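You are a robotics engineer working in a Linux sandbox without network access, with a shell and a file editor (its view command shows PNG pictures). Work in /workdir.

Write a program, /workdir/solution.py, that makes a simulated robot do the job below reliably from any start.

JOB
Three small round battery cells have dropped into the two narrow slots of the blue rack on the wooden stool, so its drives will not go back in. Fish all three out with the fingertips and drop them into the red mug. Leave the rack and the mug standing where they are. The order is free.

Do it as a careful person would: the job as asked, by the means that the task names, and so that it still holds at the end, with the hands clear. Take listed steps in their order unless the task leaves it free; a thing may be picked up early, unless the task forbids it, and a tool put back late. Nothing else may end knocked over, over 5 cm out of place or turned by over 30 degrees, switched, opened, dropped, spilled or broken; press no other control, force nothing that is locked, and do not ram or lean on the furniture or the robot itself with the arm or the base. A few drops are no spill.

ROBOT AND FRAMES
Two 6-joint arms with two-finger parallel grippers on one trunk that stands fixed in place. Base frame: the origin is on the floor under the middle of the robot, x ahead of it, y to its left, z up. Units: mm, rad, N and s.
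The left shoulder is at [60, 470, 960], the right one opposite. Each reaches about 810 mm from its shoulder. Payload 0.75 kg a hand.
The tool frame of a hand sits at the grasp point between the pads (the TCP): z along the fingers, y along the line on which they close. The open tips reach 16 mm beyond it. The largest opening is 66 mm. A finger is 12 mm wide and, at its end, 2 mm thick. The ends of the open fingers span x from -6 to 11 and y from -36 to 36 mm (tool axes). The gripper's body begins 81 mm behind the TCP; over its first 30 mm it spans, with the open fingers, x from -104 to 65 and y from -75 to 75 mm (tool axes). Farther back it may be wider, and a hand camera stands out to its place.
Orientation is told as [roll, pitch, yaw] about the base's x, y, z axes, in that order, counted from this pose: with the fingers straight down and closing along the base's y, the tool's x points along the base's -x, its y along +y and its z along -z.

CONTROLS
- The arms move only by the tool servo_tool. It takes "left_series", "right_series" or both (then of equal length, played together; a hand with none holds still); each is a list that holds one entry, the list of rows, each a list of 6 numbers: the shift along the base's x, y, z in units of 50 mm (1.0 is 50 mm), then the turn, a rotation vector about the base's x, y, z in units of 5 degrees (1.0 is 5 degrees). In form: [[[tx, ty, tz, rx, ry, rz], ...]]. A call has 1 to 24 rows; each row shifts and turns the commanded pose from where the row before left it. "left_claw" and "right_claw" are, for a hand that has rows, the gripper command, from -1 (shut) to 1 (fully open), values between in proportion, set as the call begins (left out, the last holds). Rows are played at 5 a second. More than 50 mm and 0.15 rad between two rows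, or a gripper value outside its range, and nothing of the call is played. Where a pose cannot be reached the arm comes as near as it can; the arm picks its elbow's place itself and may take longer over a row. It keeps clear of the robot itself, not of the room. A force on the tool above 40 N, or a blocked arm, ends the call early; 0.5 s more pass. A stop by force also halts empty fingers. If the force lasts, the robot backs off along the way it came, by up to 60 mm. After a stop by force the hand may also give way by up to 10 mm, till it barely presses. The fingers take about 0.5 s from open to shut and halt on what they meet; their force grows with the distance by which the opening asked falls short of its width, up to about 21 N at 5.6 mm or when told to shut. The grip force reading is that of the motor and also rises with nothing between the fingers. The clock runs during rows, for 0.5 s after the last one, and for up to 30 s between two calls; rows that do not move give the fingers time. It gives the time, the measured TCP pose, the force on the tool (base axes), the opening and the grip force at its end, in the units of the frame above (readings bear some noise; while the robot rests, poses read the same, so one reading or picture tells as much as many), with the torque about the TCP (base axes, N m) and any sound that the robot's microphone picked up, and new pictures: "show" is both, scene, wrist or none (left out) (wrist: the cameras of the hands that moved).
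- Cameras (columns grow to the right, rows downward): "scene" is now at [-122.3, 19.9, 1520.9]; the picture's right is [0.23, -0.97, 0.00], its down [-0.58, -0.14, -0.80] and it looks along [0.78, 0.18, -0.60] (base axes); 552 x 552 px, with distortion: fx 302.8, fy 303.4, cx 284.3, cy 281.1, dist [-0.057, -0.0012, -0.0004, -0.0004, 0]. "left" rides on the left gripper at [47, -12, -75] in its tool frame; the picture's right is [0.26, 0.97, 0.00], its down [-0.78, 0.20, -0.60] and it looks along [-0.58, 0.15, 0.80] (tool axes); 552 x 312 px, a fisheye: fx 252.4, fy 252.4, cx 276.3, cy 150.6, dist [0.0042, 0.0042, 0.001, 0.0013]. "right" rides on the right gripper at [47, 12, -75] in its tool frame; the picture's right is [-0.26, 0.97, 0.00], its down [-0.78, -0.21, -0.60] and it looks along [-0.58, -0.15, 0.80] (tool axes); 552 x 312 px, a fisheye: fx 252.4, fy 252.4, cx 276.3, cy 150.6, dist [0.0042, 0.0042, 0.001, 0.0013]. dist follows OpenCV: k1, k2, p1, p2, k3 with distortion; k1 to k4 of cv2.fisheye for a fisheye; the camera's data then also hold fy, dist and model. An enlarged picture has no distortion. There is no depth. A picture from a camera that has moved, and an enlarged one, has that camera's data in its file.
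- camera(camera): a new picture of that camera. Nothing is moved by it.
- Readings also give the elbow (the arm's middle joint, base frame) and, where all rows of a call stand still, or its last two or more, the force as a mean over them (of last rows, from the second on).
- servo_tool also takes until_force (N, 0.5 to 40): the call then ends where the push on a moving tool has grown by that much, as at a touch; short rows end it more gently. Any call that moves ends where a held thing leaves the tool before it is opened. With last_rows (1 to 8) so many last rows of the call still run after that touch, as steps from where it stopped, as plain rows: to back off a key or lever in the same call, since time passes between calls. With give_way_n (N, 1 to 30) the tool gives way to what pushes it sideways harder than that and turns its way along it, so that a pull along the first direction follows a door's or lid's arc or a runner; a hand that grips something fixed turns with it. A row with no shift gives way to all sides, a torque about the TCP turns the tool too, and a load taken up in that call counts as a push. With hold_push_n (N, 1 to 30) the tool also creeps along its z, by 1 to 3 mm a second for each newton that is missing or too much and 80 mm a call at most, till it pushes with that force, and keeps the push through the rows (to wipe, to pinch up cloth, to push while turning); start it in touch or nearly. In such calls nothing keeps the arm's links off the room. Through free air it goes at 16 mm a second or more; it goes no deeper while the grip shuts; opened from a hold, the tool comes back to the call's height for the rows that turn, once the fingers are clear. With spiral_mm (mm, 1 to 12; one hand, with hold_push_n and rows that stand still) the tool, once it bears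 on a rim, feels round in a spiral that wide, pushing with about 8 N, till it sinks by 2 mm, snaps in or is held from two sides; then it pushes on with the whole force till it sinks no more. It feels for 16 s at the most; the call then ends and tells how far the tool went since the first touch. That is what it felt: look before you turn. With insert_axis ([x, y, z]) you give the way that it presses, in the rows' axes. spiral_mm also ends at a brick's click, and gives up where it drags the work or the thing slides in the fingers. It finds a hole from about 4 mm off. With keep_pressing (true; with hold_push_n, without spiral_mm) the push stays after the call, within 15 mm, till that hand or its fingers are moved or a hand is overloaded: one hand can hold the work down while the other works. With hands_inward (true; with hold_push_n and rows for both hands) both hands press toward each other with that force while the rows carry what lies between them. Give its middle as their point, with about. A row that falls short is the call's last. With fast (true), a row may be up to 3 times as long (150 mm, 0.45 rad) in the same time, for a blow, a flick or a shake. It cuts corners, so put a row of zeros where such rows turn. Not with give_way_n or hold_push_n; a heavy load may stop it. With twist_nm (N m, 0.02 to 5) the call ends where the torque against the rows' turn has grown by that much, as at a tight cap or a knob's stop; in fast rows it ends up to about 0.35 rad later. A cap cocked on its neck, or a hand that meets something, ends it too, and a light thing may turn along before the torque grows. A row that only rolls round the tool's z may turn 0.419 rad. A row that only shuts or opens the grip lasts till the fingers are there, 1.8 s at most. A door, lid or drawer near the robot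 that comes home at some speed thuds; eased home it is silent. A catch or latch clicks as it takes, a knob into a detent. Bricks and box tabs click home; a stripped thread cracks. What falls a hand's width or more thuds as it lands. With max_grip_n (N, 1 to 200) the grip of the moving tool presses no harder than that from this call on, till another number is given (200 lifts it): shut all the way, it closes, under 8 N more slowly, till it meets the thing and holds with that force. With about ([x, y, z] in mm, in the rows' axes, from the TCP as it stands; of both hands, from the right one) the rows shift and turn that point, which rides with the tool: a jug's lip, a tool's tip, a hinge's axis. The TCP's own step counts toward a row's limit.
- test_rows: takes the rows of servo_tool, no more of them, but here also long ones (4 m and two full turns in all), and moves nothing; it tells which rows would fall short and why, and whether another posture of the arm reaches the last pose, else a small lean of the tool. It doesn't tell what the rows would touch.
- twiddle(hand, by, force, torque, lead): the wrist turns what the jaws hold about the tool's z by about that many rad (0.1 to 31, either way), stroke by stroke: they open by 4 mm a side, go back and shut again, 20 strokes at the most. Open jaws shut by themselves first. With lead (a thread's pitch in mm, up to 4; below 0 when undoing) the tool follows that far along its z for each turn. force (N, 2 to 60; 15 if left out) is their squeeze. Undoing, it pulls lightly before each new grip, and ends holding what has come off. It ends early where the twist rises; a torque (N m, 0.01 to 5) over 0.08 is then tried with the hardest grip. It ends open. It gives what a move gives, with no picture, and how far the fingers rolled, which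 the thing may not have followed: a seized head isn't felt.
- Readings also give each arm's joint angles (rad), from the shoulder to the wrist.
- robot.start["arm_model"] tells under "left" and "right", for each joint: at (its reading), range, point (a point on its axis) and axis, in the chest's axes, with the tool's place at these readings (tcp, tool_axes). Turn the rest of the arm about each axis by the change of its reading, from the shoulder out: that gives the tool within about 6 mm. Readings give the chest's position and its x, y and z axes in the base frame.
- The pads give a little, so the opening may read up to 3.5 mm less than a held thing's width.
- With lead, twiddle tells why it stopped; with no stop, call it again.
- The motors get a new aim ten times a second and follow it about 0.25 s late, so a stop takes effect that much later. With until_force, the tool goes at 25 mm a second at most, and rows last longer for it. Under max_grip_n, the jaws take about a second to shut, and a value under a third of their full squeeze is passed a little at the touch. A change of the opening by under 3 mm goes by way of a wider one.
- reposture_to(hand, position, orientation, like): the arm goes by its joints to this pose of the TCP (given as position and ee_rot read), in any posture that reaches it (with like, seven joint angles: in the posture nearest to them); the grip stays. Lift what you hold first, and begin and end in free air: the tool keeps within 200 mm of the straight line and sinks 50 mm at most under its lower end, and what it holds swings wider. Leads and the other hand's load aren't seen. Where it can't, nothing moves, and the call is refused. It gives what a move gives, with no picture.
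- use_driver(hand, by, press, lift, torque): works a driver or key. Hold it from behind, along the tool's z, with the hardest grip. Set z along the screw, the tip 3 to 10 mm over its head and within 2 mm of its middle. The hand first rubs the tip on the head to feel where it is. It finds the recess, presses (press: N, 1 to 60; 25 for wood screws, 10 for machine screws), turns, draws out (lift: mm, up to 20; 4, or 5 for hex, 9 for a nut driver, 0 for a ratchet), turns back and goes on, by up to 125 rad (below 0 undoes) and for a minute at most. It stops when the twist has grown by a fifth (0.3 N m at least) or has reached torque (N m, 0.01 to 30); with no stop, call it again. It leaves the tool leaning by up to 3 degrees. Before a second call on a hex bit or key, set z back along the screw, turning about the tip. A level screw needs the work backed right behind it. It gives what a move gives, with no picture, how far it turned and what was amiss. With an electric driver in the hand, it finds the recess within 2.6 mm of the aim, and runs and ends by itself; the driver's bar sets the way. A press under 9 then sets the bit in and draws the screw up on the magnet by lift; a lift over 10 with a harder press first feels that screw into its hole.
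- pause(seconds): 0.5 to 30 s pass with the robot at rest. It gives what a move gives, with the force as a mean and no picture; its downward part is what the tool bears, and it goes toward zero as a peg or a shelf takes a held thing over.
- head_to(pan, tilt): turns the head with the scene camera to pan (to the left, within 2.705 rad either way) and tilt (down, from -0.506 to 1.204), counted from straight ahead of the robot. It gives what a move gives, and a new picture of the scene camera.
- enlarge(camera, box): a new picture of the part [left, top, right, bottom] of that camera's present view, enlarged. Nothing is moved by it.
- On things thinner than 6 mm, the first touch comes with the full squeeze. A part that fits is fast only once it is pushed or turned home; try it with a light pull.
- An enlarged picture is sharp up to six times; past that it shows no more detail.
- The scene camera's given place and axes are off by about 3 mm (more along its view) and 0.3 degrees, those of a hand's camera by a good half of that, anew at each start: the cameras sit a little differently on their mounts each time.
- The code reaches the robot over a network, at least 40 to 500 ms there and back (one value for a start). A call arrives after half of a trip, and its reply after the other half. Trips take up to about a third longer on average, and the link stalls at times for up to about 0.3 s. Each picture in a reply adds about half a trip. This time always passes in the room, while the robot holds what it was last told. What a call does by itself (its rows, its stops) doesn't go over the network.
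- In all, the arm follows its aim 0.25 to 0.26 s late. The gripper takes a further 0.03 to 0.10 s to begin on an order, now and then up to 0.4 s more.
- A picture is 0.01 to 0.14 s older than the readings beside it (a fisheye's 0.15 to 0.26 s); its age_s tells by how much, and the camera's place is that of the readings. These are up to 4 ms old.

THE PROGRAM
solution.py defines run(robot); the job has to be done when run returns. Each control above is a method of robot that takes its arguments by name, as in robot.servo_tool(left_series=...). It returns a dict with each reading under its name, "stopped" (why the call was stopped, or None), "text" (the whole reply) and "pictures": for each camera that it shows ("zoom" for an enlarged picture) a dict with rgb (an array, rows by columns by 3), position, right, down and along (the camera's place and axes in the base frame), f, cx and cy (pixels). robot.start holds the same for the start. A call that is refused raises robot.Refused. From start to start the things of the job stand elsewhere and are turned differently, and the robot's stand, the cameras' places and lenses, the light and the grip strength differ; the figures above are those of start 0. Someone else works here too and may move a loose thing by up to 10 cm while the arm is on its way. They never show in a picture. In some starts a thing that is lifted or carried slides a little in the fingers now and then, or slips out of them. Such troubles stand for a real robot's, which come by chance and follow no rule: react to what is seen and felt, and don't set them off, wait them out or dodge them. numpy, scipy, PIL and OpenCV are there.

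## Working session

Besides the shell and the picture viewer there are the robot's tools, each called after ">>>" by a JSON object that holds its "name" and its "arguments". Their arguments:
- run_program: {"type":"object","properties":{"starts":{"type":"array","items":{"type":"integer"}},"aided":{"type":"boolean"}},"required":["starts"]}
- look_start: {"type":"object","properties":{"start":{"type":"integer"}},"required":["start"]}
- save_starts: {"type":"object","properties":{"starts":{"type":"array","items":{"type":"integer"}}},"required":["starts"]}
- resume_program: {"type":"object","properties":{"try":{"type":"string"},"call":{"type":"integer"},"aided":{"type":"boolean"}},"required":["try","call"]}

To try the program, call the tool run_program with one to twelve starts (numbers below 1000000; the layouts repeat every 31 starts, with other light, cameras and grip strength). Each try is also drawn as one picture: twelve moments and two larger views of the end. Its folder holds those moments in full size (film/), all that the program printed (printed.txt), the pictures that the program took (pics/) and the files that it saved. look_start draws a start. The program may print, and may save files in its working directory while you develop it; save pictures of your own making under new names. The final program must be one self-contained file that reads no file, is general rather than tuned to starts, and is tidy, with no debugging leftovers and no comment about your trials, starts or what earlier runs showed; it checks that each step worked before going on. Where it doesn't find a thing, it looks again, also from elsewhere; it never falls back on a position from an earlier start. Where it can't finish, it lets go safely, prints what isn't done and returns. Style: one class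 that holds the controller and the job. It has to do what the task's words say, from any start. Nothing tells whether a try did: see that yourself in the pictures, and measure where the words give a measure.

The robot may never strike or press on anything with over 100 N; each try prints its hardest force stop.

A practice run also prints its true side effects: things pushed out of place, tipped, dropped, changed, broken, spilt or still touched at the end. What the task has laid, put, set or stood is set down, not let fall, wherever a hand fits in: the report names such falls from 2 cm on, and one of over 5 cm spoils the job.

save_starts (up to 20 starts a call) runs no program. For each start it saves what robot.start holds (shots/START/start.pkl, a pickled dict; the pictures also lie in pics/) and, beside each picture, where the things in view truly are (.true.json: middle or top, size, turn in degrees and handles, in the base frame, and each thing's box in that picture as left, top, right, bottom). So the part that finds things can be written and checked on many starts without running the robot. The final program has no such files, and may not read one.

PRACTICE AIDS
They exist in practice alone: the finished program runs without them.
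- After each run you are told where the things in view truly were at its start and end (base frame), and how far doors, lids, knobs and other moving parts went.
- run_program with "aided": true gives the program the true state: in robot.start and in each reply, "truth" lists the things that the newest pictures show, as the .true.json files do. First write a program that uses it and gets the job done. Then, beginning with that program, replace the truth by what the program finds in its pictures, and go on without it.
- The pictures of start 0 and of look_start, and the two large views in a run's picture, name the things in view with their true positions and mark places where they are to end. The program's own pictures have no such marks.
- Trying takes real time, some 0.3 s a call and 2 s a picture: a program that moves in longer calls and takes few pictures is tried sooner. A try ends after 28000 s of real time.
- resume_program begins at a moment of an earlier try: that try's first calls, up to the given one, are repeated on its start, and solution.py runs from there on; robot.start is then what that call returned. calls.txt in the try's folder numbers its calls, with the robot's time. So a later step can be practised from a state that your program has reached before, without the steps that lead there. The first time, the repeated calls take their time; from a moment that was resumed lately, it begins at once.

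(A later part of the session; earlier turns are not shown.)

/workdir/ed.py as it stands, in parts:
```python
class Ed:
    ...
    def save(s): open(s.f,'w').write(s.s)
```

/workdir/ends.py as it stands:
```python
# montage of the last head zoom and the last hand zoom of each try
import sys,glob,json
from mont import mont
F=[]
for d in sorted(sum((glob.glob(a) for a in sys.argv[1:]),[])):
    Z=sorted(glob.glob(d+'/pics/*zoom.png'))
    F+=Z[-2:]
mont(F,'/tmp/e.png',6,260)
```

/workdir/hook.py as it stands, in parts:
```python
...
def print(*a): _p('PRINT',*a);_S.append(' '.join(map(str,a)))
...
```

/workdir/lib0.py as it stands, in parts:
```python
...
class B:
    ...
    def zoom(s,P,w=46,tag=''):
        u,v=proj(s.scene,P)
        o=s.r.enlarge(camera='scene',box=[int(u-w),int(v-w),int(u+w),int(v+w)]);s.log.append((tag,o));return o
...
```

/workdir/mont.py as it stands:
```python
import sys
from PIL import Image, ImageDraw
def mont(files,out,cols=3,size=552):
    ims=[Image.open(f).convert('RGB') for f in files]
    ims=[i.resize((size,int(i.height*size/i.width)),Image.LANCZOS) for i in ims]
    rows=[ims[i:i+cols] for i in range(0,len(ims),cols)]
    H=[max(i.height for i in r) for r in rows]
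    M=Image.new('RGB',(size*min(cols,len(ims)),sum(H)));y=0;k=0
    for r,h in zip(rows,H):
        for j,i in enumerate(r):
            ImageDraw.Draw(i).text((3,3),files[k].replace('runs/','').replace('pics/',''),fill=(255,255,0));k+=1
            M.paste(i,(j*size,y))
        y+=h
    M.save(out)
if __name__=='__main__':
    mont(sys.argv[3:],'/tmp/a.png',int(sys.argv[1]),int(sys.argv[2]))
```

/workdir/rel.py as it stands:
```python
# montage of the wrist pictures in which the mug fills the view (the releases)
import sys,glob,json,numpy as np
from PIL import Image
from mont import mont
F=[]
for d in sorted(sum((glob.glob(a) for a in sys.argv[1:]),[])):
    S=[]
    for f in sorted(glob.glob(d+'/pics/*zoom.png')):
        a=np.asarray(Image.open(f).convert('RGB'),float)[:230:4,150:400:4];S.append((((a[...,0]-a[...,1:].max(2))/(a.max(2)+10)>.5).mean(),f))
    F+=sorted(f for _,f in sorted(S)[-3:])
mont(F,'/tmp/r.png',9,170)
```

View /tmp/e.png

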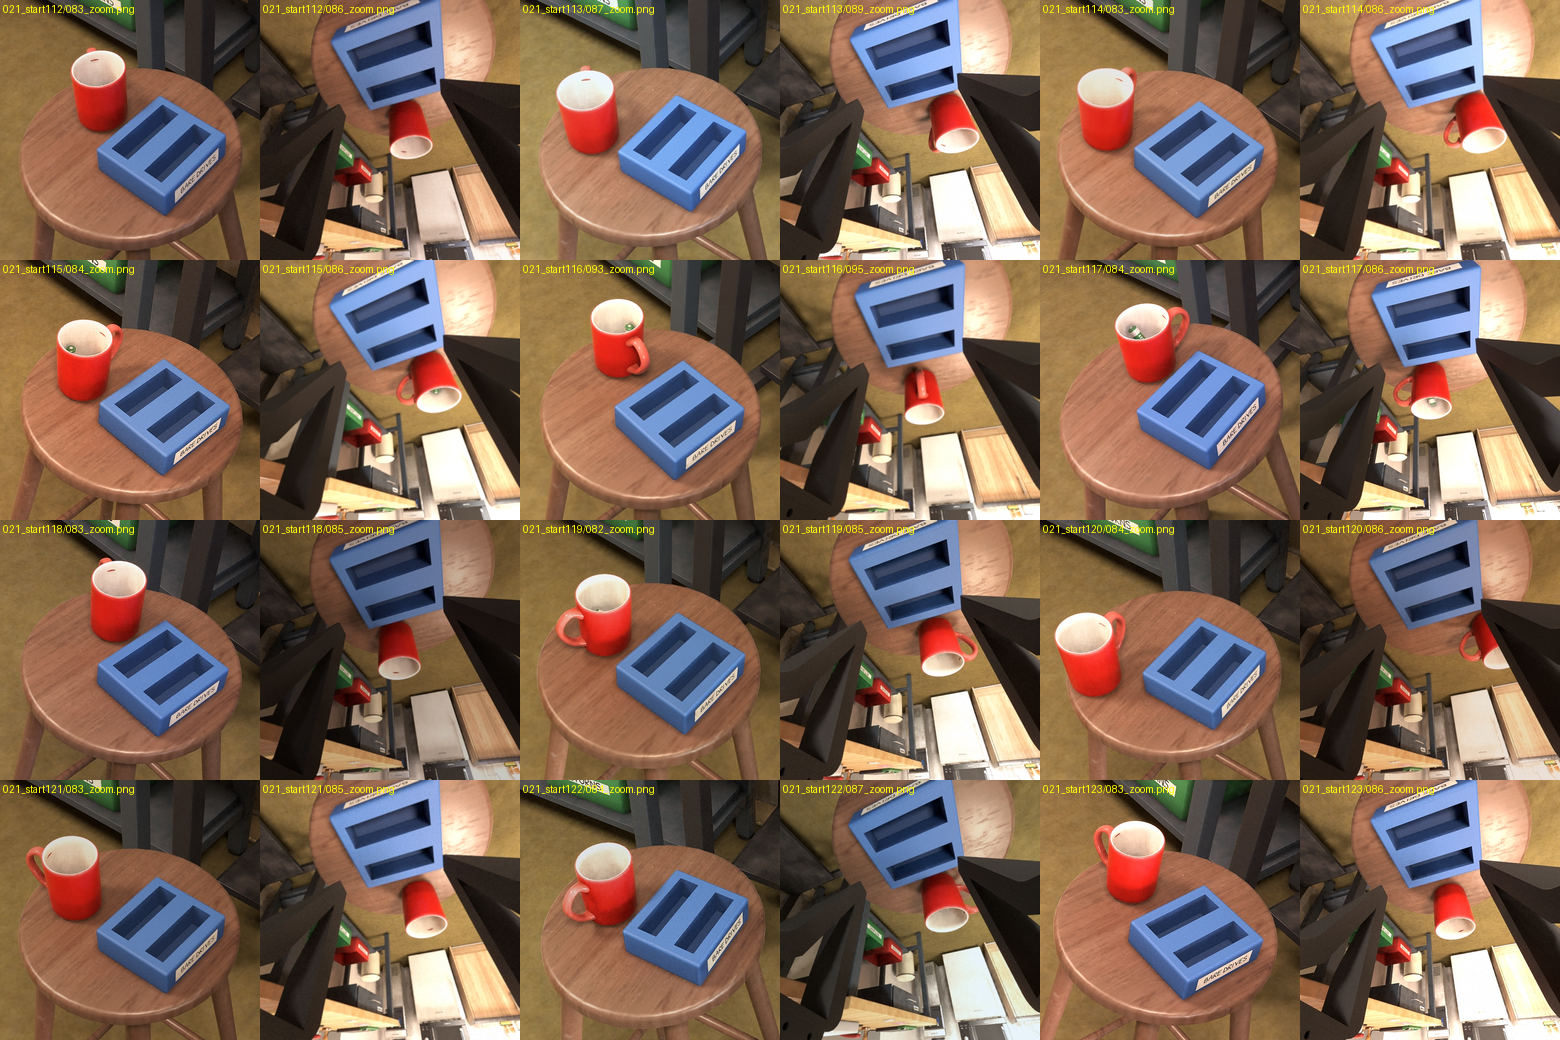

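View /workdir/runs/021_start116/film.png

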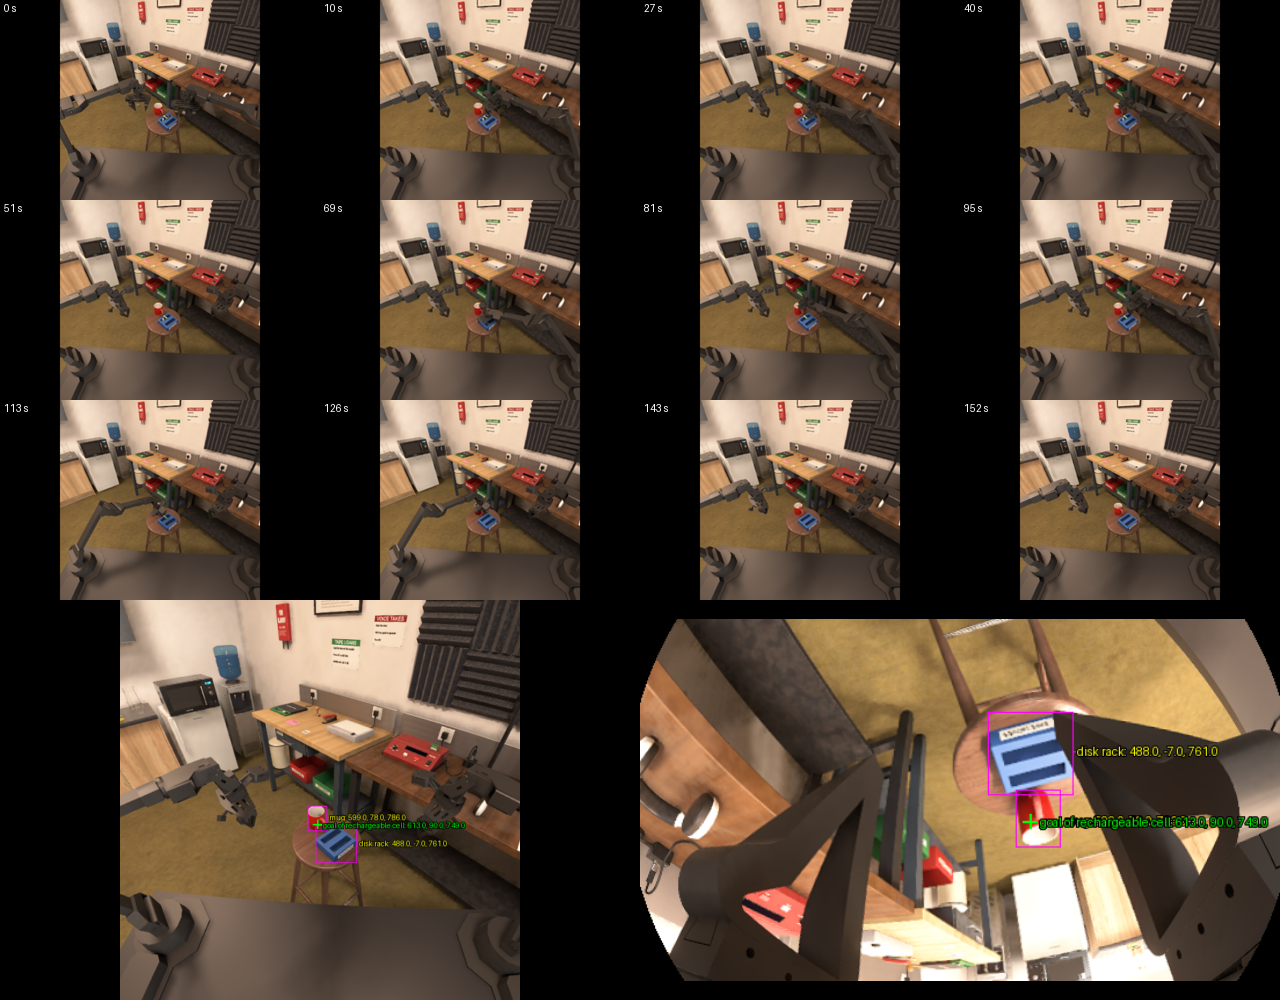

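>>> {"name": "run_program", "arguments": {"starts": [124,125,126,127,128,129,130,131,132,133,134,135]}}

```text
start 124: the program ran to its end; ended at 114 s after 73 calls; force stops 0; side effects: none; picture: runs/022_start124/film.png
truly, at the start (base frame, mm): rechargeable cell middle [530.0, -7.0, 769.0], turned -45.0 degrees; mug middle [606.0, 80.0, 786.0], turned 115.0 degrees; rechargeable cell middle [488.0, 35.0, 769.0], turned -45.0 degrees; rechargeable cell middle [509.0, 14.0, 791.0], turned -45.0 degrees; disk rack middle [488.0, -7.0, 761.0], turned -45.0 degrees
truly, at the end (base frame, mm): mug middle [606.0, 80.0, 786.0], turned 115.0 degrees; disk rack middle [488.0, -7.0, 761.0], turned -45.0 degrees

start 125: the program ran to its end; ended at 153 s after 78 calls; force stops 0; side effects: none; picture: runs/022_start125/film.png
truly, at the start (base frame, mm): rechargeable cell middle [566.0, -42.0, 769.0], turned -45.0 degrees; mug middle [609.0, 85.0, 786.0], turned -167.0 degrees; rechargeable cell middle [523.0, 0.0, 769.0], turned -45.0 degrees; rechargeable cell middle [544.0, -21.0, 791.0], turned -45.0 degrees; disk rack middle [523.0, -42.0, 761.0], turned -45.0 degrees
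truly, at the end (base frame, mm): mug middle [609.0, 85.0, 786.0], turned -167.0 degrees; disk rack middle [523.0, -42.0, 761.0], turned -45.0 degrees

start 126: the program ran to its end; ended at 123 s after 73 calls; force stops 0; side effects: none; picture: runs/022_start126/film.png
truly, at the start (base frame, mm): rechargeable cell middle [566.0, -113.0, 769.0], turned -45.0 degrees; mug middle [621.0, -1.0, 786.0], turned 11.0 degrees; rechargeable cell middle [523.0, -71.0, 769.0], turned -45.0 degrees; rechargeable cell middle [544.0, -92.0, 791.0], turned -45.0 degrees; disk rack middle [523.0, -113.0, 761.0], turned -45.0 degrees
truly, at the end (base frame, mm): mug middle [621.0, -1.0, 786.0], turned 11.0 degrees; disk rack middle [523.0, -113.0, 761.0], turned -45.0 degrees

start 127: the program ran to its end; ended at 97 s after 73 calls; force stops 0; side effects: none; picture: runs/022_start127/film.png
truly, at the start (base frame, mm): rechargeable cell middle [530.0, -148.0, 769.0], turned -45.0 degrees; mug middle [560.0, -42.0, 786.0], turned 125.0 degrees; rechargeable cell middle [488.0, -106.0, 769.0], turned -45.0 degrees; rechargeable cell middle [509.0, -127.0, 791.0], turned -45.0 degrees; disk rack middle [488.0, -148.0, 761.0], turned -45.0 degrees
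truly, at the end (base frame, mm): mug middle [559.0, -42.0, 786.0], turned 125.0 degrees; disk rack middle [488.0, -148.0, 761.0], turned -45.0 degrees

start 128: the program ran to its end; ended at 120 s after 73 calls; force stops 0; side effects: none; picture: runs/022_start128/film.png
truly, at the start (base frame, mm): rechargeable cell middle [530.0, -7.0, 769.0], turned -45.0 degrees; mug middle [603.0, 96.0, 786.0], turned 61.0 degrees; rechargeable cell middle [488.0, 35.0, 769.0], turned -45.0 degrees; rechargeable cell middle [509.0, 14.0, 791.0], turned -45.0 degrees; disk rack middle [488.0, -7.0, 761.0], turned -45.0 degrees
truly, at the end (base frame, mm): mug middle [603.0, 95.0, 786.0], turned 61.0 degrees; disk rack middle [488.0, -7.0, 761.0], turned -45.0 degrees

start 129: the program ran to its end; ended at 114 s after 73 calls; force stops 0; side effects: none; picture: runs/022_start129/film.png
truly, at the start (base frame, mm): rechargeable cell middle [601.0, -78.0, 769.0], turned -45.0 degrees; mug middle [600.0, 73.0, 786.0], turned -47.0 degrees; rechargeable cell middle [559.0, -35.0, 769.0], turned -45.0 degrees; rechargeable cell middle [579.0, -57.0, 791.0], turned -45.0 degrees; disk rack middle [559.0, -78.0, 761.0], turned -45.0 degrees
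truly, at the end (base frame, mm): mug middle [600.0, 73.0, 786.0], turned -47.0 degrees; rechargeable cell middle [600.0, 76.0, 753.0], turned -43.0 degrees; rechargeable cell middle [580.0, 100.0, 753.0], turned 123.0 degrees; disk rack middle [559.0, -78.0, 761.0], turned -45.0 degrees

start 130: the program ran to its end; ended at 109 s after 73 calls; force stops 0; side effects: none; picture: runs/022_start130/film.png
truly, at the start (base frame, mm): rechargeable cell middle [566.0, -42.0, 769.0], turned -45.0 degrees; mug middle [617.0, 88.0, 786.0], turned 126.0 degrees; rechargeable cell middle [523.0, 0.0, 769.0], turned -45.0 degrees; rechargeable cell middle [544.0, -22.0, 791.0], turned -45.0 degrees; disk rack middle [523.0, -42.0, 761.0], turned -45.0 degrees
truly, at the end (base frame, mm): mug middle [617.0, 88.0, 786.0], turned 126.0 degrees; disk rack middle [523.0, -42.0, 761.0], turned -45.0 degrees

start 131: the program ran to its end; ended at 101 s after 74 calls; force stops 0; side effects: none; picture: runs/022_start131/film.png
truly, at the start (base frame, mm): rechargeable cell middle [530.0, -78.0, 769.0], turned -45.0 degrees; mug middle [560.0, 49.0, 786.0], turned -39.0 degrees; rechargeable cell middle [488.0, -35.0, 769.0], turned -45.0 degrees; rechargeable cell middle [509.0, -57.0, 791.0], turned -45.0 degrees; disk rack middle [488.0, -78.0, 761.0], turned -45.0 degrees
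truly, at the end (base frame, mm): mug middle [560.0, 49.0, 786.0], turned -39.0 degrees; rechargeable cell middle [568.0, 76.0, 770.0], turned -49.0 degrees; disk rack middle [488.0, -78.0, 761.0], turned -45.0 degrees

start 132: the program ran to its end; ended at 106 s after 73 calls; force stops 0; side effects: none; picture: runs/022_start132/film.png
truly, at the start (base frame, mm): mug middle [585.0, 52.0, 786.0], turned 20.0 degrees; rechargeable cell middle [488.0, -35.0, 769.0], turned -45.0 degrees; rechargeable cell middle [509.0, -57.0, 791.0], turned -45.0 degrees; disk rack middle [488.0, -78.0, 761.0], turned -45.0 degrees
truly, at the end (base frame, mm): mug middle [585.0, 52.0, 786.0], turned 20.0 degrees; disk rack middle [488.0, -78.0, 761.0], turned -45.0 degrees

start 133: the program ran to its end; ended at 104 s after 73 calls; force stops 0; side effects: none; picture: runs/022_start133/film.png
truly, at the start (base frame, mm): mug middle [565.0, 31.0, 786.0], turned 119.0 degrees; rechargeable cell middle [488.0, -35.0, 769.0], turned -45.0 degrees; rechargeable cell middle [509.0, -57.0, 791.0], turned -45.0 degrees; disk rack middle [488.0, -78.0, 761.0], turned -45.0 degrees
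truly, at the end (base frame, mm): rechargeable cell middle [563.0, -3.0, 814.0], turned -33.0 degrees; mug middle [565.0, 30.0, 786.0], turned 119.0 degrees; rechargeable cell middle [580.0, 22.0, 792.0], turned -58.0 degrees; disk rack middle [488.0, -78.0, 761.0], turned -45.0 degrees

start 134: the program ran to its end; ended at 114 s after 81 calls; force stops 0; side effects: none; picture: runs/022_start134/film.png
truly, at the start (base frame, mm): rechargeable cell middle [530.0, -78.0, 769.0], turned -45.0 degrees; mug middle [611.0, 18.0, 786.0], turned 165.0 degrees; rechargeable cell middle [488.0, -35.0, 769.0], turned -45.0 degrees; rechargeable cell middle [509.0, -57.0, 791.0], turned -45.0 degrees; disk rack middle [488.0, -78.0, 761.0], turned -45.0 degrees
truly, at the end (base frame, mm): mug middle [610.0, 18.0, 786.0], turned 164.0 degrees; disk rack middle [488.0, -78.0, 761.0], turned -45.0 degrees
Setback: the mug is not where it was seen.

start 135: the program ran to its end; ended at 128 s after 73 calls; force stops 0; side effects: none; picture: runs/022_start135/film.png
truly, at the start (base frame, mm): rechargeable cell middle [530.0, -78.0, 769.0], turned -45.0 degrees; mug middle [629.0, 14.0, 786.0], turned -50.0 degrees; rechargeable cell middle [488.0, -35.0, 769.0], turned -45.0 degrees; rechargeable cell middle [509.0, -57.0, 791.0], turned -45.0 degrees; disk rack middle [488.0, -78.0, 761.0], turned -45.0 degrees
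truly, at the end (base frame, mm): mug middle [628.0, 14.0, 786.0], turned -50.0 degrees; disk rack middle [488.0, -78.0, 761.0], turned -45.0 degrees
```

```bash
cd /workdir && cmp main.py solution.py && for d in runs/022_*; do echo "$d: $(wc -c < $d/printed.txt) bytes printed"; cat $d/printed.txt; done; python3 rel.py 'runs/022_*'; python3 ends.py 'runs/022_*'
```

```text
runs/022_start124: 0 bytes printed
runs/022_start125: 0 bytes printed
runs/022_start126: 0 bytes printed
runs/022_start127: 0 bytes printed
runs/022_start128: 0 bytes printed
runs/022_start129: 0 bytes printed
runs/022_start130: 0 bytes printed
runs/022_start131: 0 bytes printed
runs/022_start132: 0 bytes printed
runs/022_start133: 0 bytes printed
runs/022_start134: 43 bytes printed
Setback: the mug is not where it was seen.
runs/022_start135: 0 bytes printed
```

View /tmp/r.png

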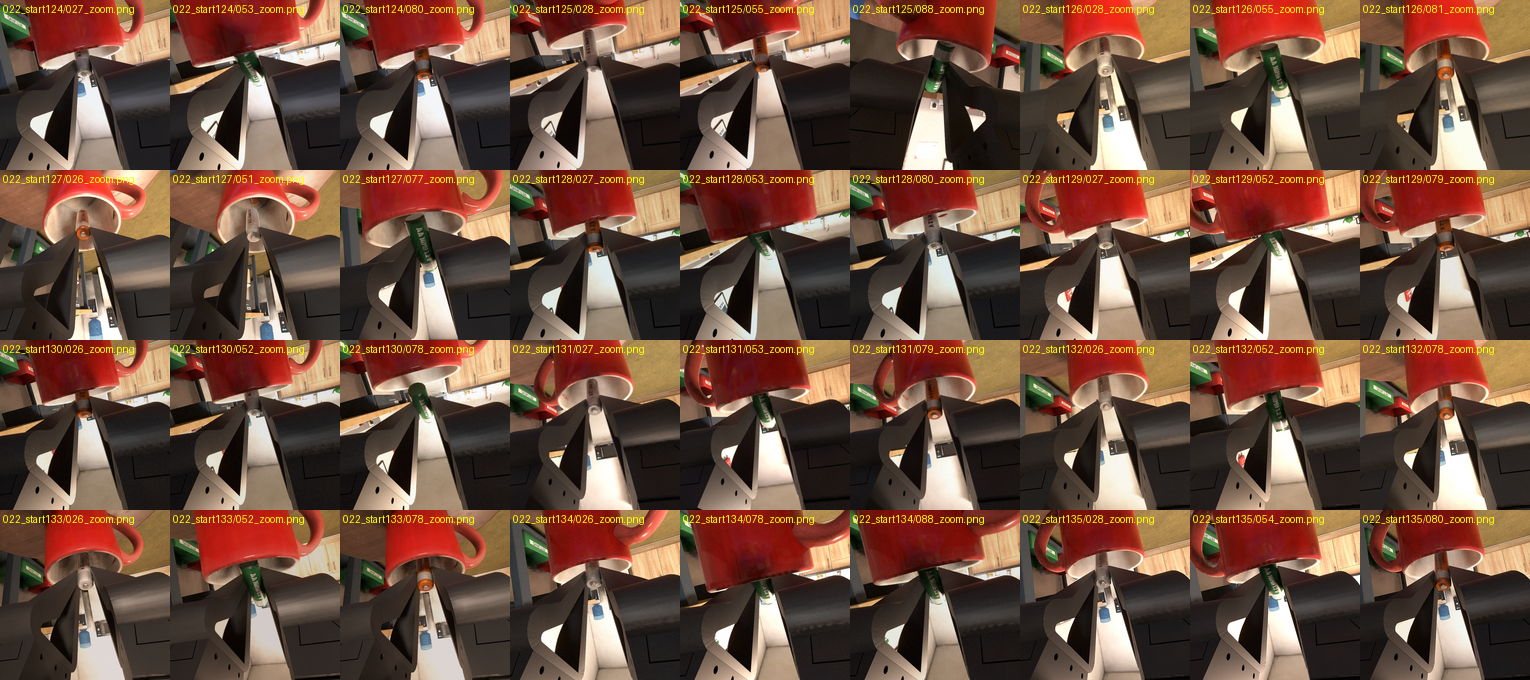

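View /tmp/e.png

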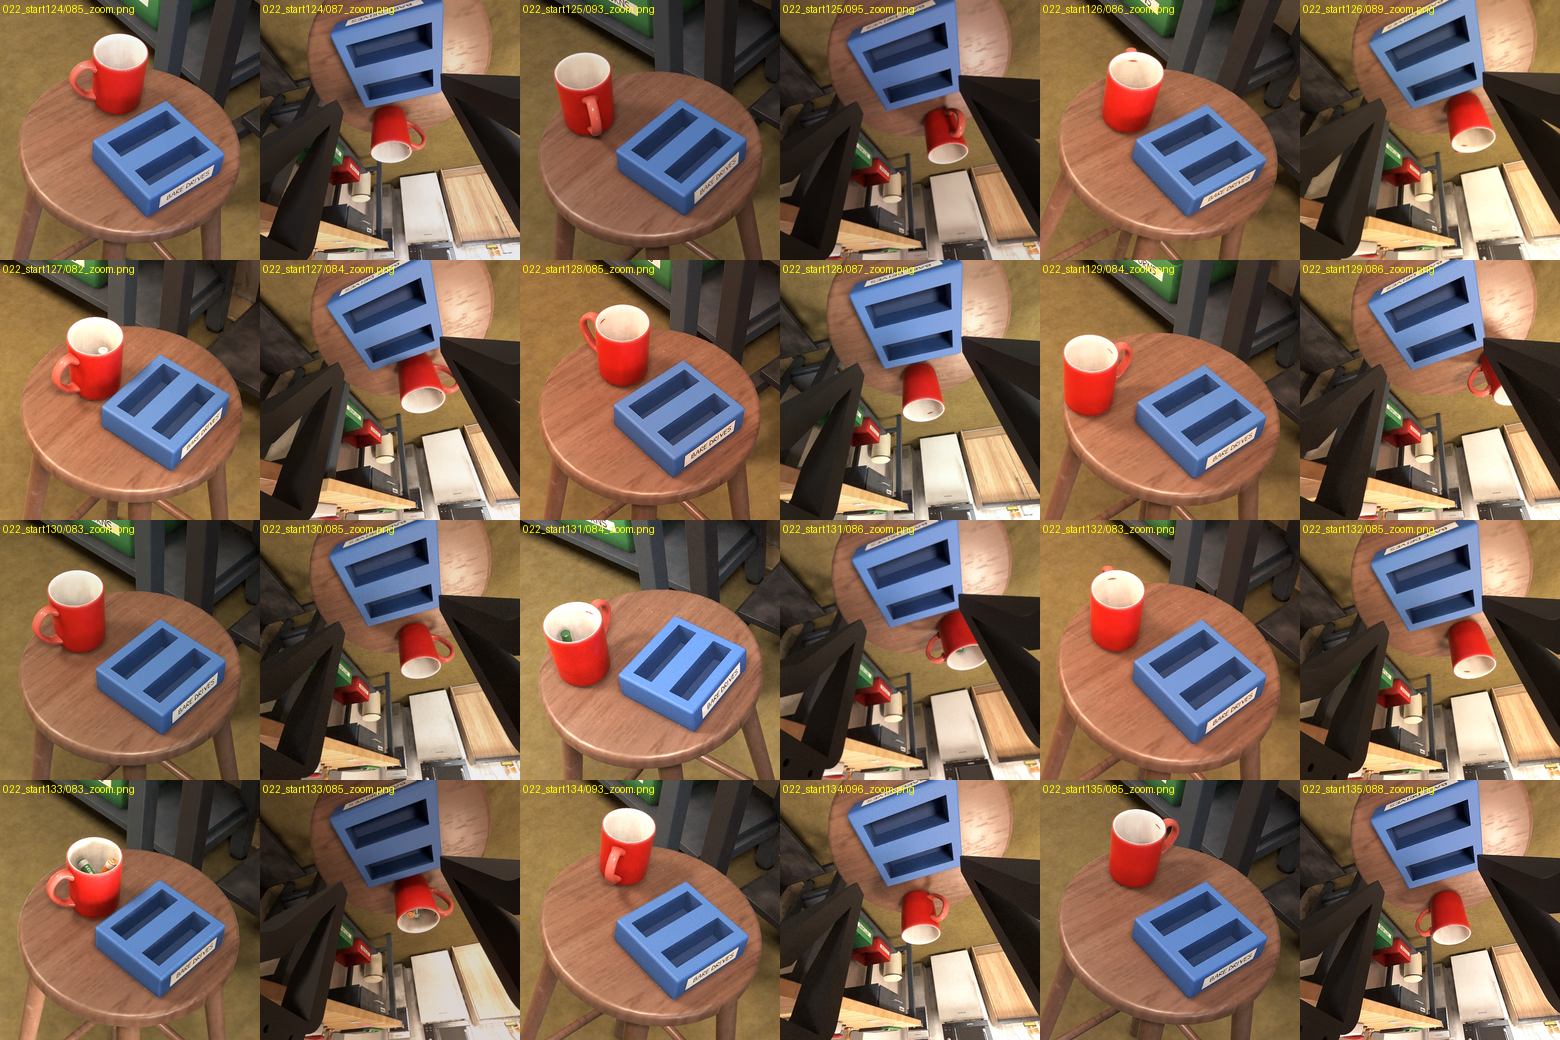

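```bash
cd /workdir && python3 - <<'EOF'
from PIL import Image
import glob
a=Image.open('runs/022_start133/pics/083_zoom.png');print(a.size)
w=a.size[0]
A=a.crop((int(.15*w),int(.18*w),int(.55*w),int(.58*w))).resize((520,520),Image.LANCZOS)
b=Image.open('runs/022_start133/pics/085_zoom.png');w=b.size[0]
B=b.crop((int(.46*w),int(.33*w),int(.78*w),int(.65*w))).resize((520,520),Image.LANCZOS)
Z=sorted(glob.glob('runs/022_start133/pics/*zoom.png'));print([z[-12:-9] for z in Z])
C=Image.open('runs/022_start134/pics/078_zoom.png').resize((520,520))
M=Image.new('RGB',(1560,520));M.paste(A,(0,0));M.paste(B,(520,0));M.paste(C,(1040,0));M.save('/tmp/x.png')
EOF
cat runs/022_start134/calls.txt | tail -22 | cut -c1-160
```

```text
(552, 552)
['004', '005', '006', '008', '011', '013', '015', '021', '022', '026', '031', '034', '037', '039', '041', '047', '048', '052', '057', '060', '062', '065', '067', '073', '074', '078', '083', '085']
60 82.6 s servo_tool
61 82.7 s enlarge
62 82.9 s enlarge
63 86.0 s servo_tool
64 87.4 s servo_tool
65 87.5 s enlarge
66 90.2 s servo_tool
67 93.2 s servo_tool
68 93.3 s enlarge
69 95.8 s servo_tool
70 95.9 s enlarge
71 98.9 s servo_tool
72 100.3 s servo_tool
73 100.4 s enlarge
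74 101.9 s servo_tool
75 104.5 s servo_tool
76 107.5 s servo_tool
77 107.5 s enlarge
78 110.0 s servo_tool
79 110.1 s enlarge
80 111.5 s servo_tool
81 113.7 s servo_tool
```

View /tmp/x.png

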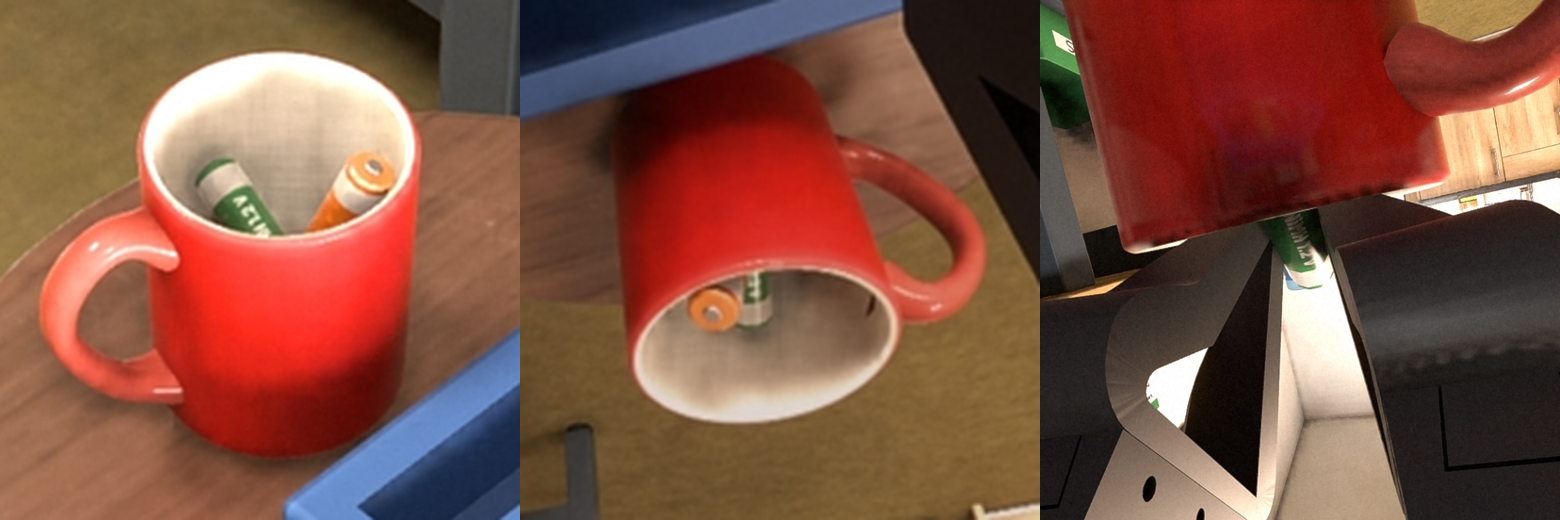

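>>> {"name": "run_program", "arguments": {"starts": [136,137,138,139,140,141,142,143,144,145,146,147]}}

```text
start 136: the program ran to its end; ended at 103 s after 73 calls; force stops 0; side effects: none; picture: runs/023_start136/film.png
truly, at the start (base frame, mm): rechargeable cell middle [530.0, -78.0, 769.0], turned -45.0 degrees; mug middle [573.0, 51.0, 786.0], turned -3.0 degrees; rechargeable cell middle [488.0, -35.0, 769.0], turned -45.0 degrees; rechargeable cell middle [509.0, -57.0, 791.0], turned -45.0 degrees; disk rack middle [488.0, -78.0, 761.0], turned -45.0 degrees
truly, at the end (base frame, mm): mug middle [573.0, 51.0, 786.0], turned -3.0 degrees; rechargeable cell middle [573.0, 72.0, 770.0], turned -53.0 degrees; disk rack middle [488.0, -78.0, 761.0], turned -45.0 degrees

start 137: the program ran to its end; ended at 101 s after 73 calls; force stops 0; side effects: none; picture: runs/023_start137/film.png
truly, at the start (base frame, mm): rechargeable cell middle [530.0, -148.0, 769.0], turned -45.0 degrees; mug middle [607.0, -60.0, 786.0], turned 19.0 degrees; rechargeable cell middle [488.0, -106.0, 769.0], turned -45.0 degrees; rechargeable cell middle [509.0, -128.0, 791.0], turned -45.0 degrees; disk rack middle [488.0, -148.0, 761.0], turned -45.0 degrees
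truly, at the end (base frame, mm): mug middle [607.0, -60.0, 786.0], turned 19.0 degrees; disk rack middle [488.0, -148.0, 761.0], turned -45.0 degrees

start 138: the program ran to its end; ended at 101 s after 73 calls; force stops 0; side effects: none; picture: runs/023_start138/film.png
truly, at the start (base frame, mm): rechargeable cell middle [530.0, -78.0, 769.0], turned -45.0 degrees; mug middle [625.0, -3.0, 786.0], turned -43.0 degrees; rechargeable cell middle [488.0, -35.0, 769.0], turned -45.0 degrees; rechargeable cell middle [509.0, -57.0, 791.0], turned -45.0 degrees; disk rack middle [488.0, -78.0, 761.0], turned -45.0 degrees
truly, at the end (base frame, mm): rechargeable cell middle [601.0, 3.0, 768.0], turned -60.0 degrees; mug middle [625.0, -3.0, 786.0], turned -43.0 degrees; rechargeable cell middle [606.0, 11.0, 778.0], turned -64.0 degrees; rechargeable cell middle [632.0, 27.0, 771.0], turned -68.0 degrees; disk rack middle [488.0, -78.0, 761.0], turned -45.0 degrees

start 139: the program ran to its end; ended at 100 s after 73 calls; force stops 0; side effects: none; picture: runs/023_start139/film.png
truly, at the start (base frame, mm): rechargeable cell middle [566.0, -113.0, 769.0], turned -45.0 degrees; mug middle [593.0, 15.0, 786.0], turned 50.0 degrees; rechargeable cell middle [523.0, -71.0, 769.0], turned -45.0 degrees; rechargeable cell middle [544.0, -92.0, 791.0], turned -45.0 degrees; disk rack middle [523.0, -113.0, 761.0], turned -45.0 degrees
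truly, at the end (base frame, mm): mug middle [593.0, 15.0, 786.0], turned 50.0 degrees; disk rack middle [523.0, -113.0, 761.0], turned -45.0 degrees

start 140: the program ran to its end; ended at 125 s after 73 calls; force stops 0; side effects: none; picture: runs/023_start140/film.png
truly, at the start (base frame, mm): rechargeable cell middle [530.0, -78.0, 769.0], turned -45.0 degrees; mug middle [631.0, -35.0, 786.0], turned 142.0 degrees; rechargeable cell middle [488.0, -35.0, 769.0], turned -45.0 degrees; rechargeable cell middle [509.0, -57.0, 791.0], turned -45.0 degrees; disk rack middle [488.0, -78.0, 761.0], turned -45.0 degrees
truly, at the end (base frame, mm): mug middle [631.0, -35.0, 786.0], turned 142.0 degrees; disk rack middle [488.0, -78.0, 761.0], turned -45.0 degrees

start 141: the program ran to its end; ended at 119 s after 73 calls; force stops 0; side effects: none; picture: runs/023_start141/film.png
truly, at the start (base frame, mm): rechargeable cell middle [530.0, -78.0, 769.0], turned -45.0 degrees; mug middle [586.0, 42.0, 786.0], turned -140.0 degrees; rechargeable cell middle [488.0, -35.0, 769.0], turned -45.0 degrees; rechargeable cell middle [509.0, -57.0, 791.0], turned -45.0 degrees; disk rack middle [488.0, -78.0, 761.0], turned -45.0 degrees
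truly, at the end (base frame, mm): mug middle [586.0, 42.0, 786.0], turned -140.0 degrees; disk rack middle [488.0, -78.0, 761.0], turned -45.0 degrees

start 142: the program ran to its end; ended at 125 s after 73 calls; force stops 0; side effects: none; picture: runs/023_start142/film.png
truly, at the start (base frame, mm): rechargeable cell middle [566.0, -113.0, 769.0], turned -45.0 degrees; mug middle [599.0, 19.0, 786.0], turned -14.0 degrees; rechargeable cell middle [523.0, -71.0, 769.0], turned -45.0 degrees; rechargeable cell middle [544.0, -92.0, 791.0], turned -45.0 degrees; disk rack middle [523.0, -113.0, 761.0], turned -45.0 degrees
truly, at the end (base frame, mm): mug middle [599.0, 19.0, 786.0], turned -14.0 degrees; disk rack middle [523.0, -113.0, 761.0], turned -45.0 degrees

start 143: the program ran to its end; ended at 112 s after 73 calls; force stops 0; side effects: none; picture: runs/023_start143/film.png
truly, at the start (base frame, mm): rechargeable cell middle [566.0, -42.0, 769.0], turned -45.0 degrees; mug middle [643.0, 45.0, 786.0], turned 11.0 degrees; rechargeable cell middle [523.0, 0.0, 769.0], turned -45.0 degrees; rechargeable cell middle [544.0, -22.0, 791.0], turned -45.0 degrees; disk rack middle [523.0, -42.0, 761.0], turned -45.0 degrees
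truly, at the end (base frame, mm): mug middle [643.0, 45.0, 786.0], turned 11.0 degrees; disk rack middle [523.0, -42.0, 761.0], turned -45.0 degrees

start 144: the program ran to its end; ended at 113 s after 73 calls; force stops 0; side effects: none; picture: runs/023_start144/film.png
truly, at the start (base frame, mm): rechargeable cell middle [530.0, -78.0, 769.0], turned -45.0 degrees; mug middle [576.0, 46.0, 786.0], turned -1.0 degrees; rechargeable cell middle [488.0, -35.0, 769.0], turned -45.0 degrees; rechargeable cell middle [509.0, -57.0, 791.0], turned -45.0 degrees; disk rack middle [488.0, -78.0, 761.0], turned -45.0 degrees
truly, at the end (base frame, mm): mug middle [576.0, 46.0, 786.0], turned -1.0 degrees; rechargeable cell middle [550.0, 43.0, 753.0], turned -33.0 degrees; rechargeable cell middle [575.0, 67.0, 770.0], turned -66.0 degrees; disk rack middle [488.0, -78.0, 761.0], turned -45.0 degrees

start 145: the program ran to its end; ended at 111 s after 73 calls; force stops 0; side effects: none; picture: runs/023_start145/film.png
truly, at the start (base frame, mm): rechargeable cell middle [530.0, -78.0, 769.0], turned -45.0 degrees; mug middle [566.0, 45.0, 786.0], turned -30.0 degrees; rechargeable cell middle [488.0, -35.0, 769.0], turned -45.0 degrees; rechargeable cell middle [509.0, -57.0, 791.0], turned -45.0 degrees; disk rack middle [488.0, -78.0, 761.0], turned -45.0 degrees
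truly, at the end (base frame, mm): mug middle [566.0, 45.0, 786.0], turned -30.0 degrees; disk rack middle [488.0, -78.0, 761.0], turned -45.0 degrees

start 146: the program ran to its end; ended at 98 s after 73 calls; force stops 0; side effects: none; picture: runs/023_start146/film.png
truly, at the start (base frame, mm): rechargeable cell middle [566.0, -113.0, 769.0], turned -45.0 degrees; mug middle [608.0, -11.0, 786.0], turned -46.0 degrees; rechargeable cell middle [523.0, -71.0, 769.0], turned -45.0 degrees; rechargeable cell middle [544.0, -92.0, 791.0], turned -45.0 degrees; disk rack middle [523.0, -113.0, 761.0], turned -45.0 degrees
truly, at the end (base frame, mm): mug middle [608.0, -11.0, 786.0], turned -46.0 degrees; rechargeable cell middle [619.0, 12.0, 770.0], turned -16.0 degrees; disk rack middle [523.0, -113.0, 761.0], turned -45.0 degrees

start 147: the program ran to its end; ended at 133 s after 78 calls; force stops 0; side effects: none; picture: runs/023_start147/film.png
truly, at the start (base frame, mm): rechargeable cell middle [530.0, -7.0, 769.0], turned -45.0 degrees; mug middle [599.0, 79.0, 786.0], turned -141.0 degrees; rechargeable cell middle [488.0, 36.0, 769.0], turned -45.0 degrees; rechargeable cell middle [509.0, 14.0, 791.0], turned -45.0 degrees; disk rack middle [488.0, -7.0, 761.0], turned -45.0 degrees
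truly, at the end (base frame, mm): mug middle [599.0, 78.0, 786.0], turned -141.0 degrees; rechargeable cell middle [613.0, 98.0, 753.0], turned -42.0 degrees; rechargeable cell middle [626.0, 93.0, 763.0], turned -143.0 degrees; disk rack middle [488.0, -7.0, 761.0], turned -45.0 degrees
```

```bash
cd /workdir && cmp main.py solution.py && cmp solution.py runs/023_start147/solution.py && cmp solution.py runs/021_start112/solution.py && echo "same file in all" && for d in runs/023_*; do echo "$d: $(wc -c < $d/printed.txt) bytes printed"; cat $d/printed.txt; done; python3 rel.py 'runs/023_*'; python3 ends.py 'runs/023_*'; grep -nE "open\(|imwrite|\.save|truth|pickle|print\(|import " solution.py
```

```text
same file in all
runs/023_start136: 0 bytes printed
runs/023_start137: 0 bytes printed
runs/023_start138: 0 bytes printed
runs/023_start139: 0 bytes printed
runs/023_start140: 0 bytes printed
runs/023_start141: 0 bytes printed
runs/023_start142: 0 bytes printed
runs/023_start143: 0 bytes printed
runs/023_start144: 0 bytes printed
runs/023_start145: 0 bytes printed
runs/023_start146: 0 bytes printed
runs/023_start147: 0 bytes printed
7:from copy import copy
8:from itertools import cycle, islice, product
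9:from types import SimpleNamespace
11:import cv2
12:import numpy as np
13:from scipy.optimize import lsq_linear
14:from scipy.spatial.transform import Rotation
1072:                print(f"Setback: {trouble}.")
1078:            print(f"Not done: only {self.delivered} of {CELL_COUNT} cells are known to be in the mug.")
```

View /tmp/r.png

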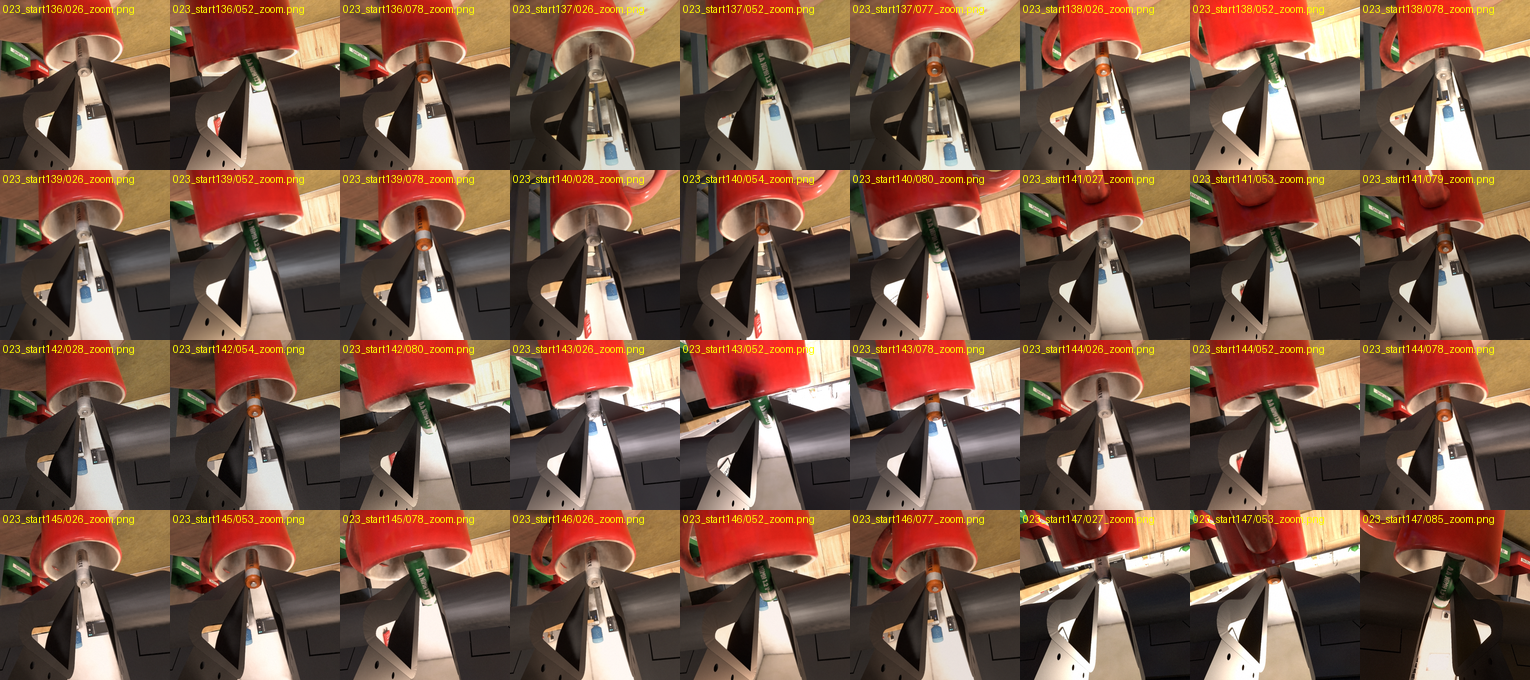

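View /tmp/e.png

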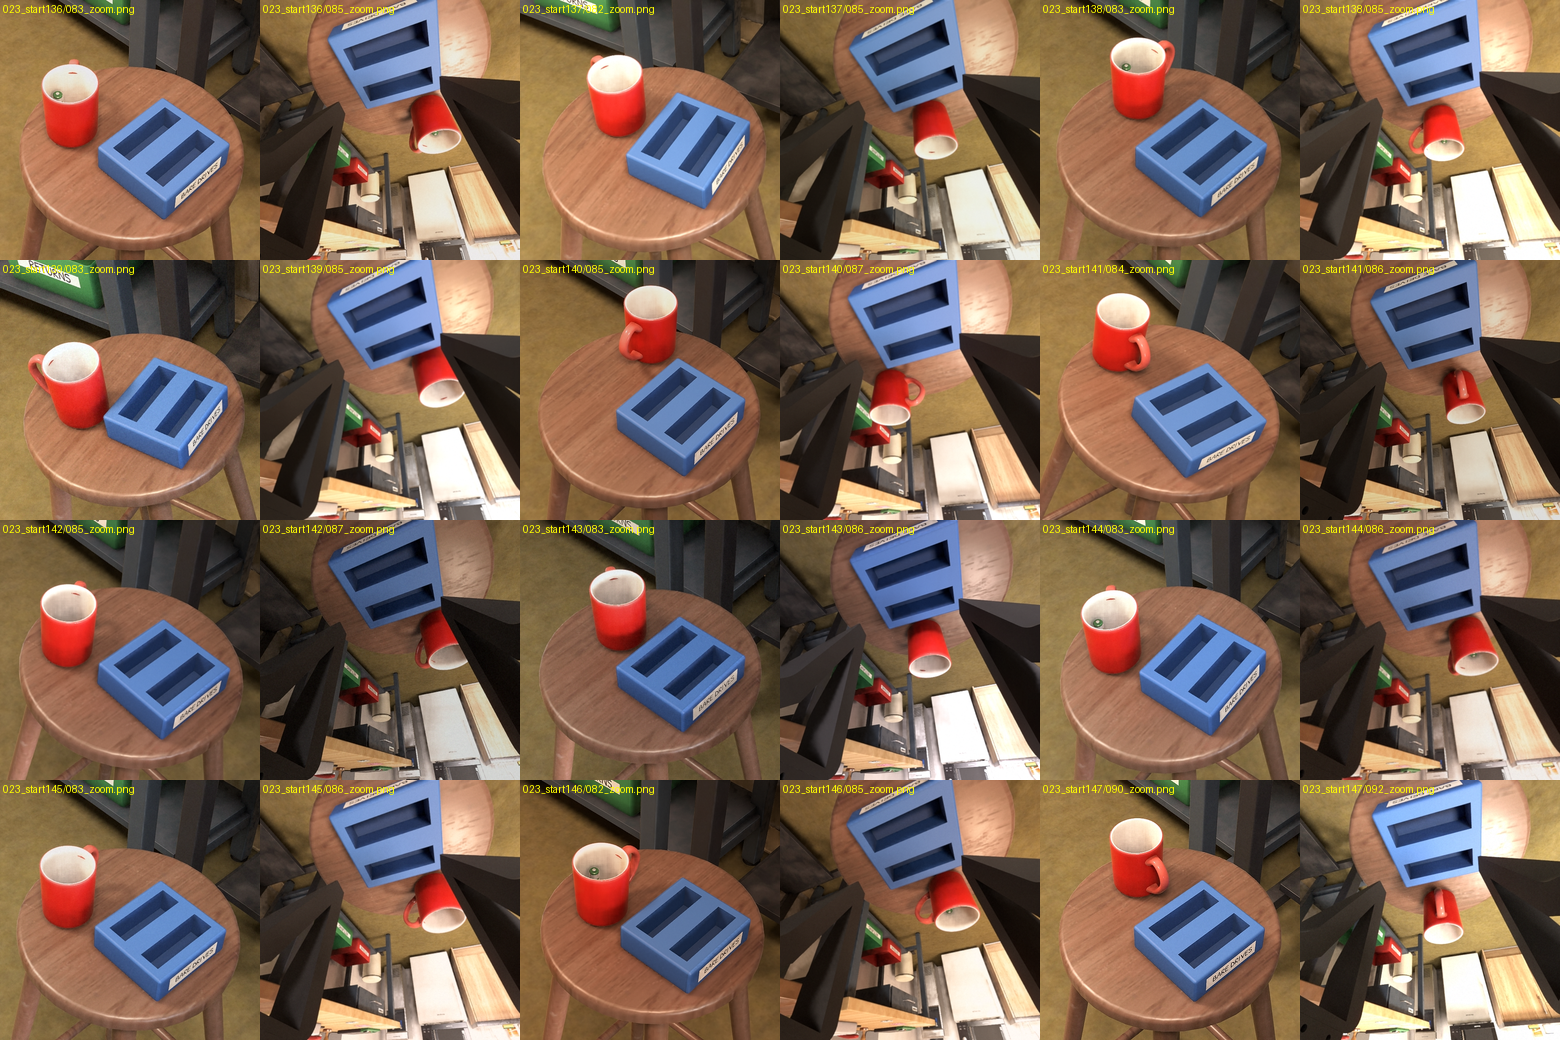

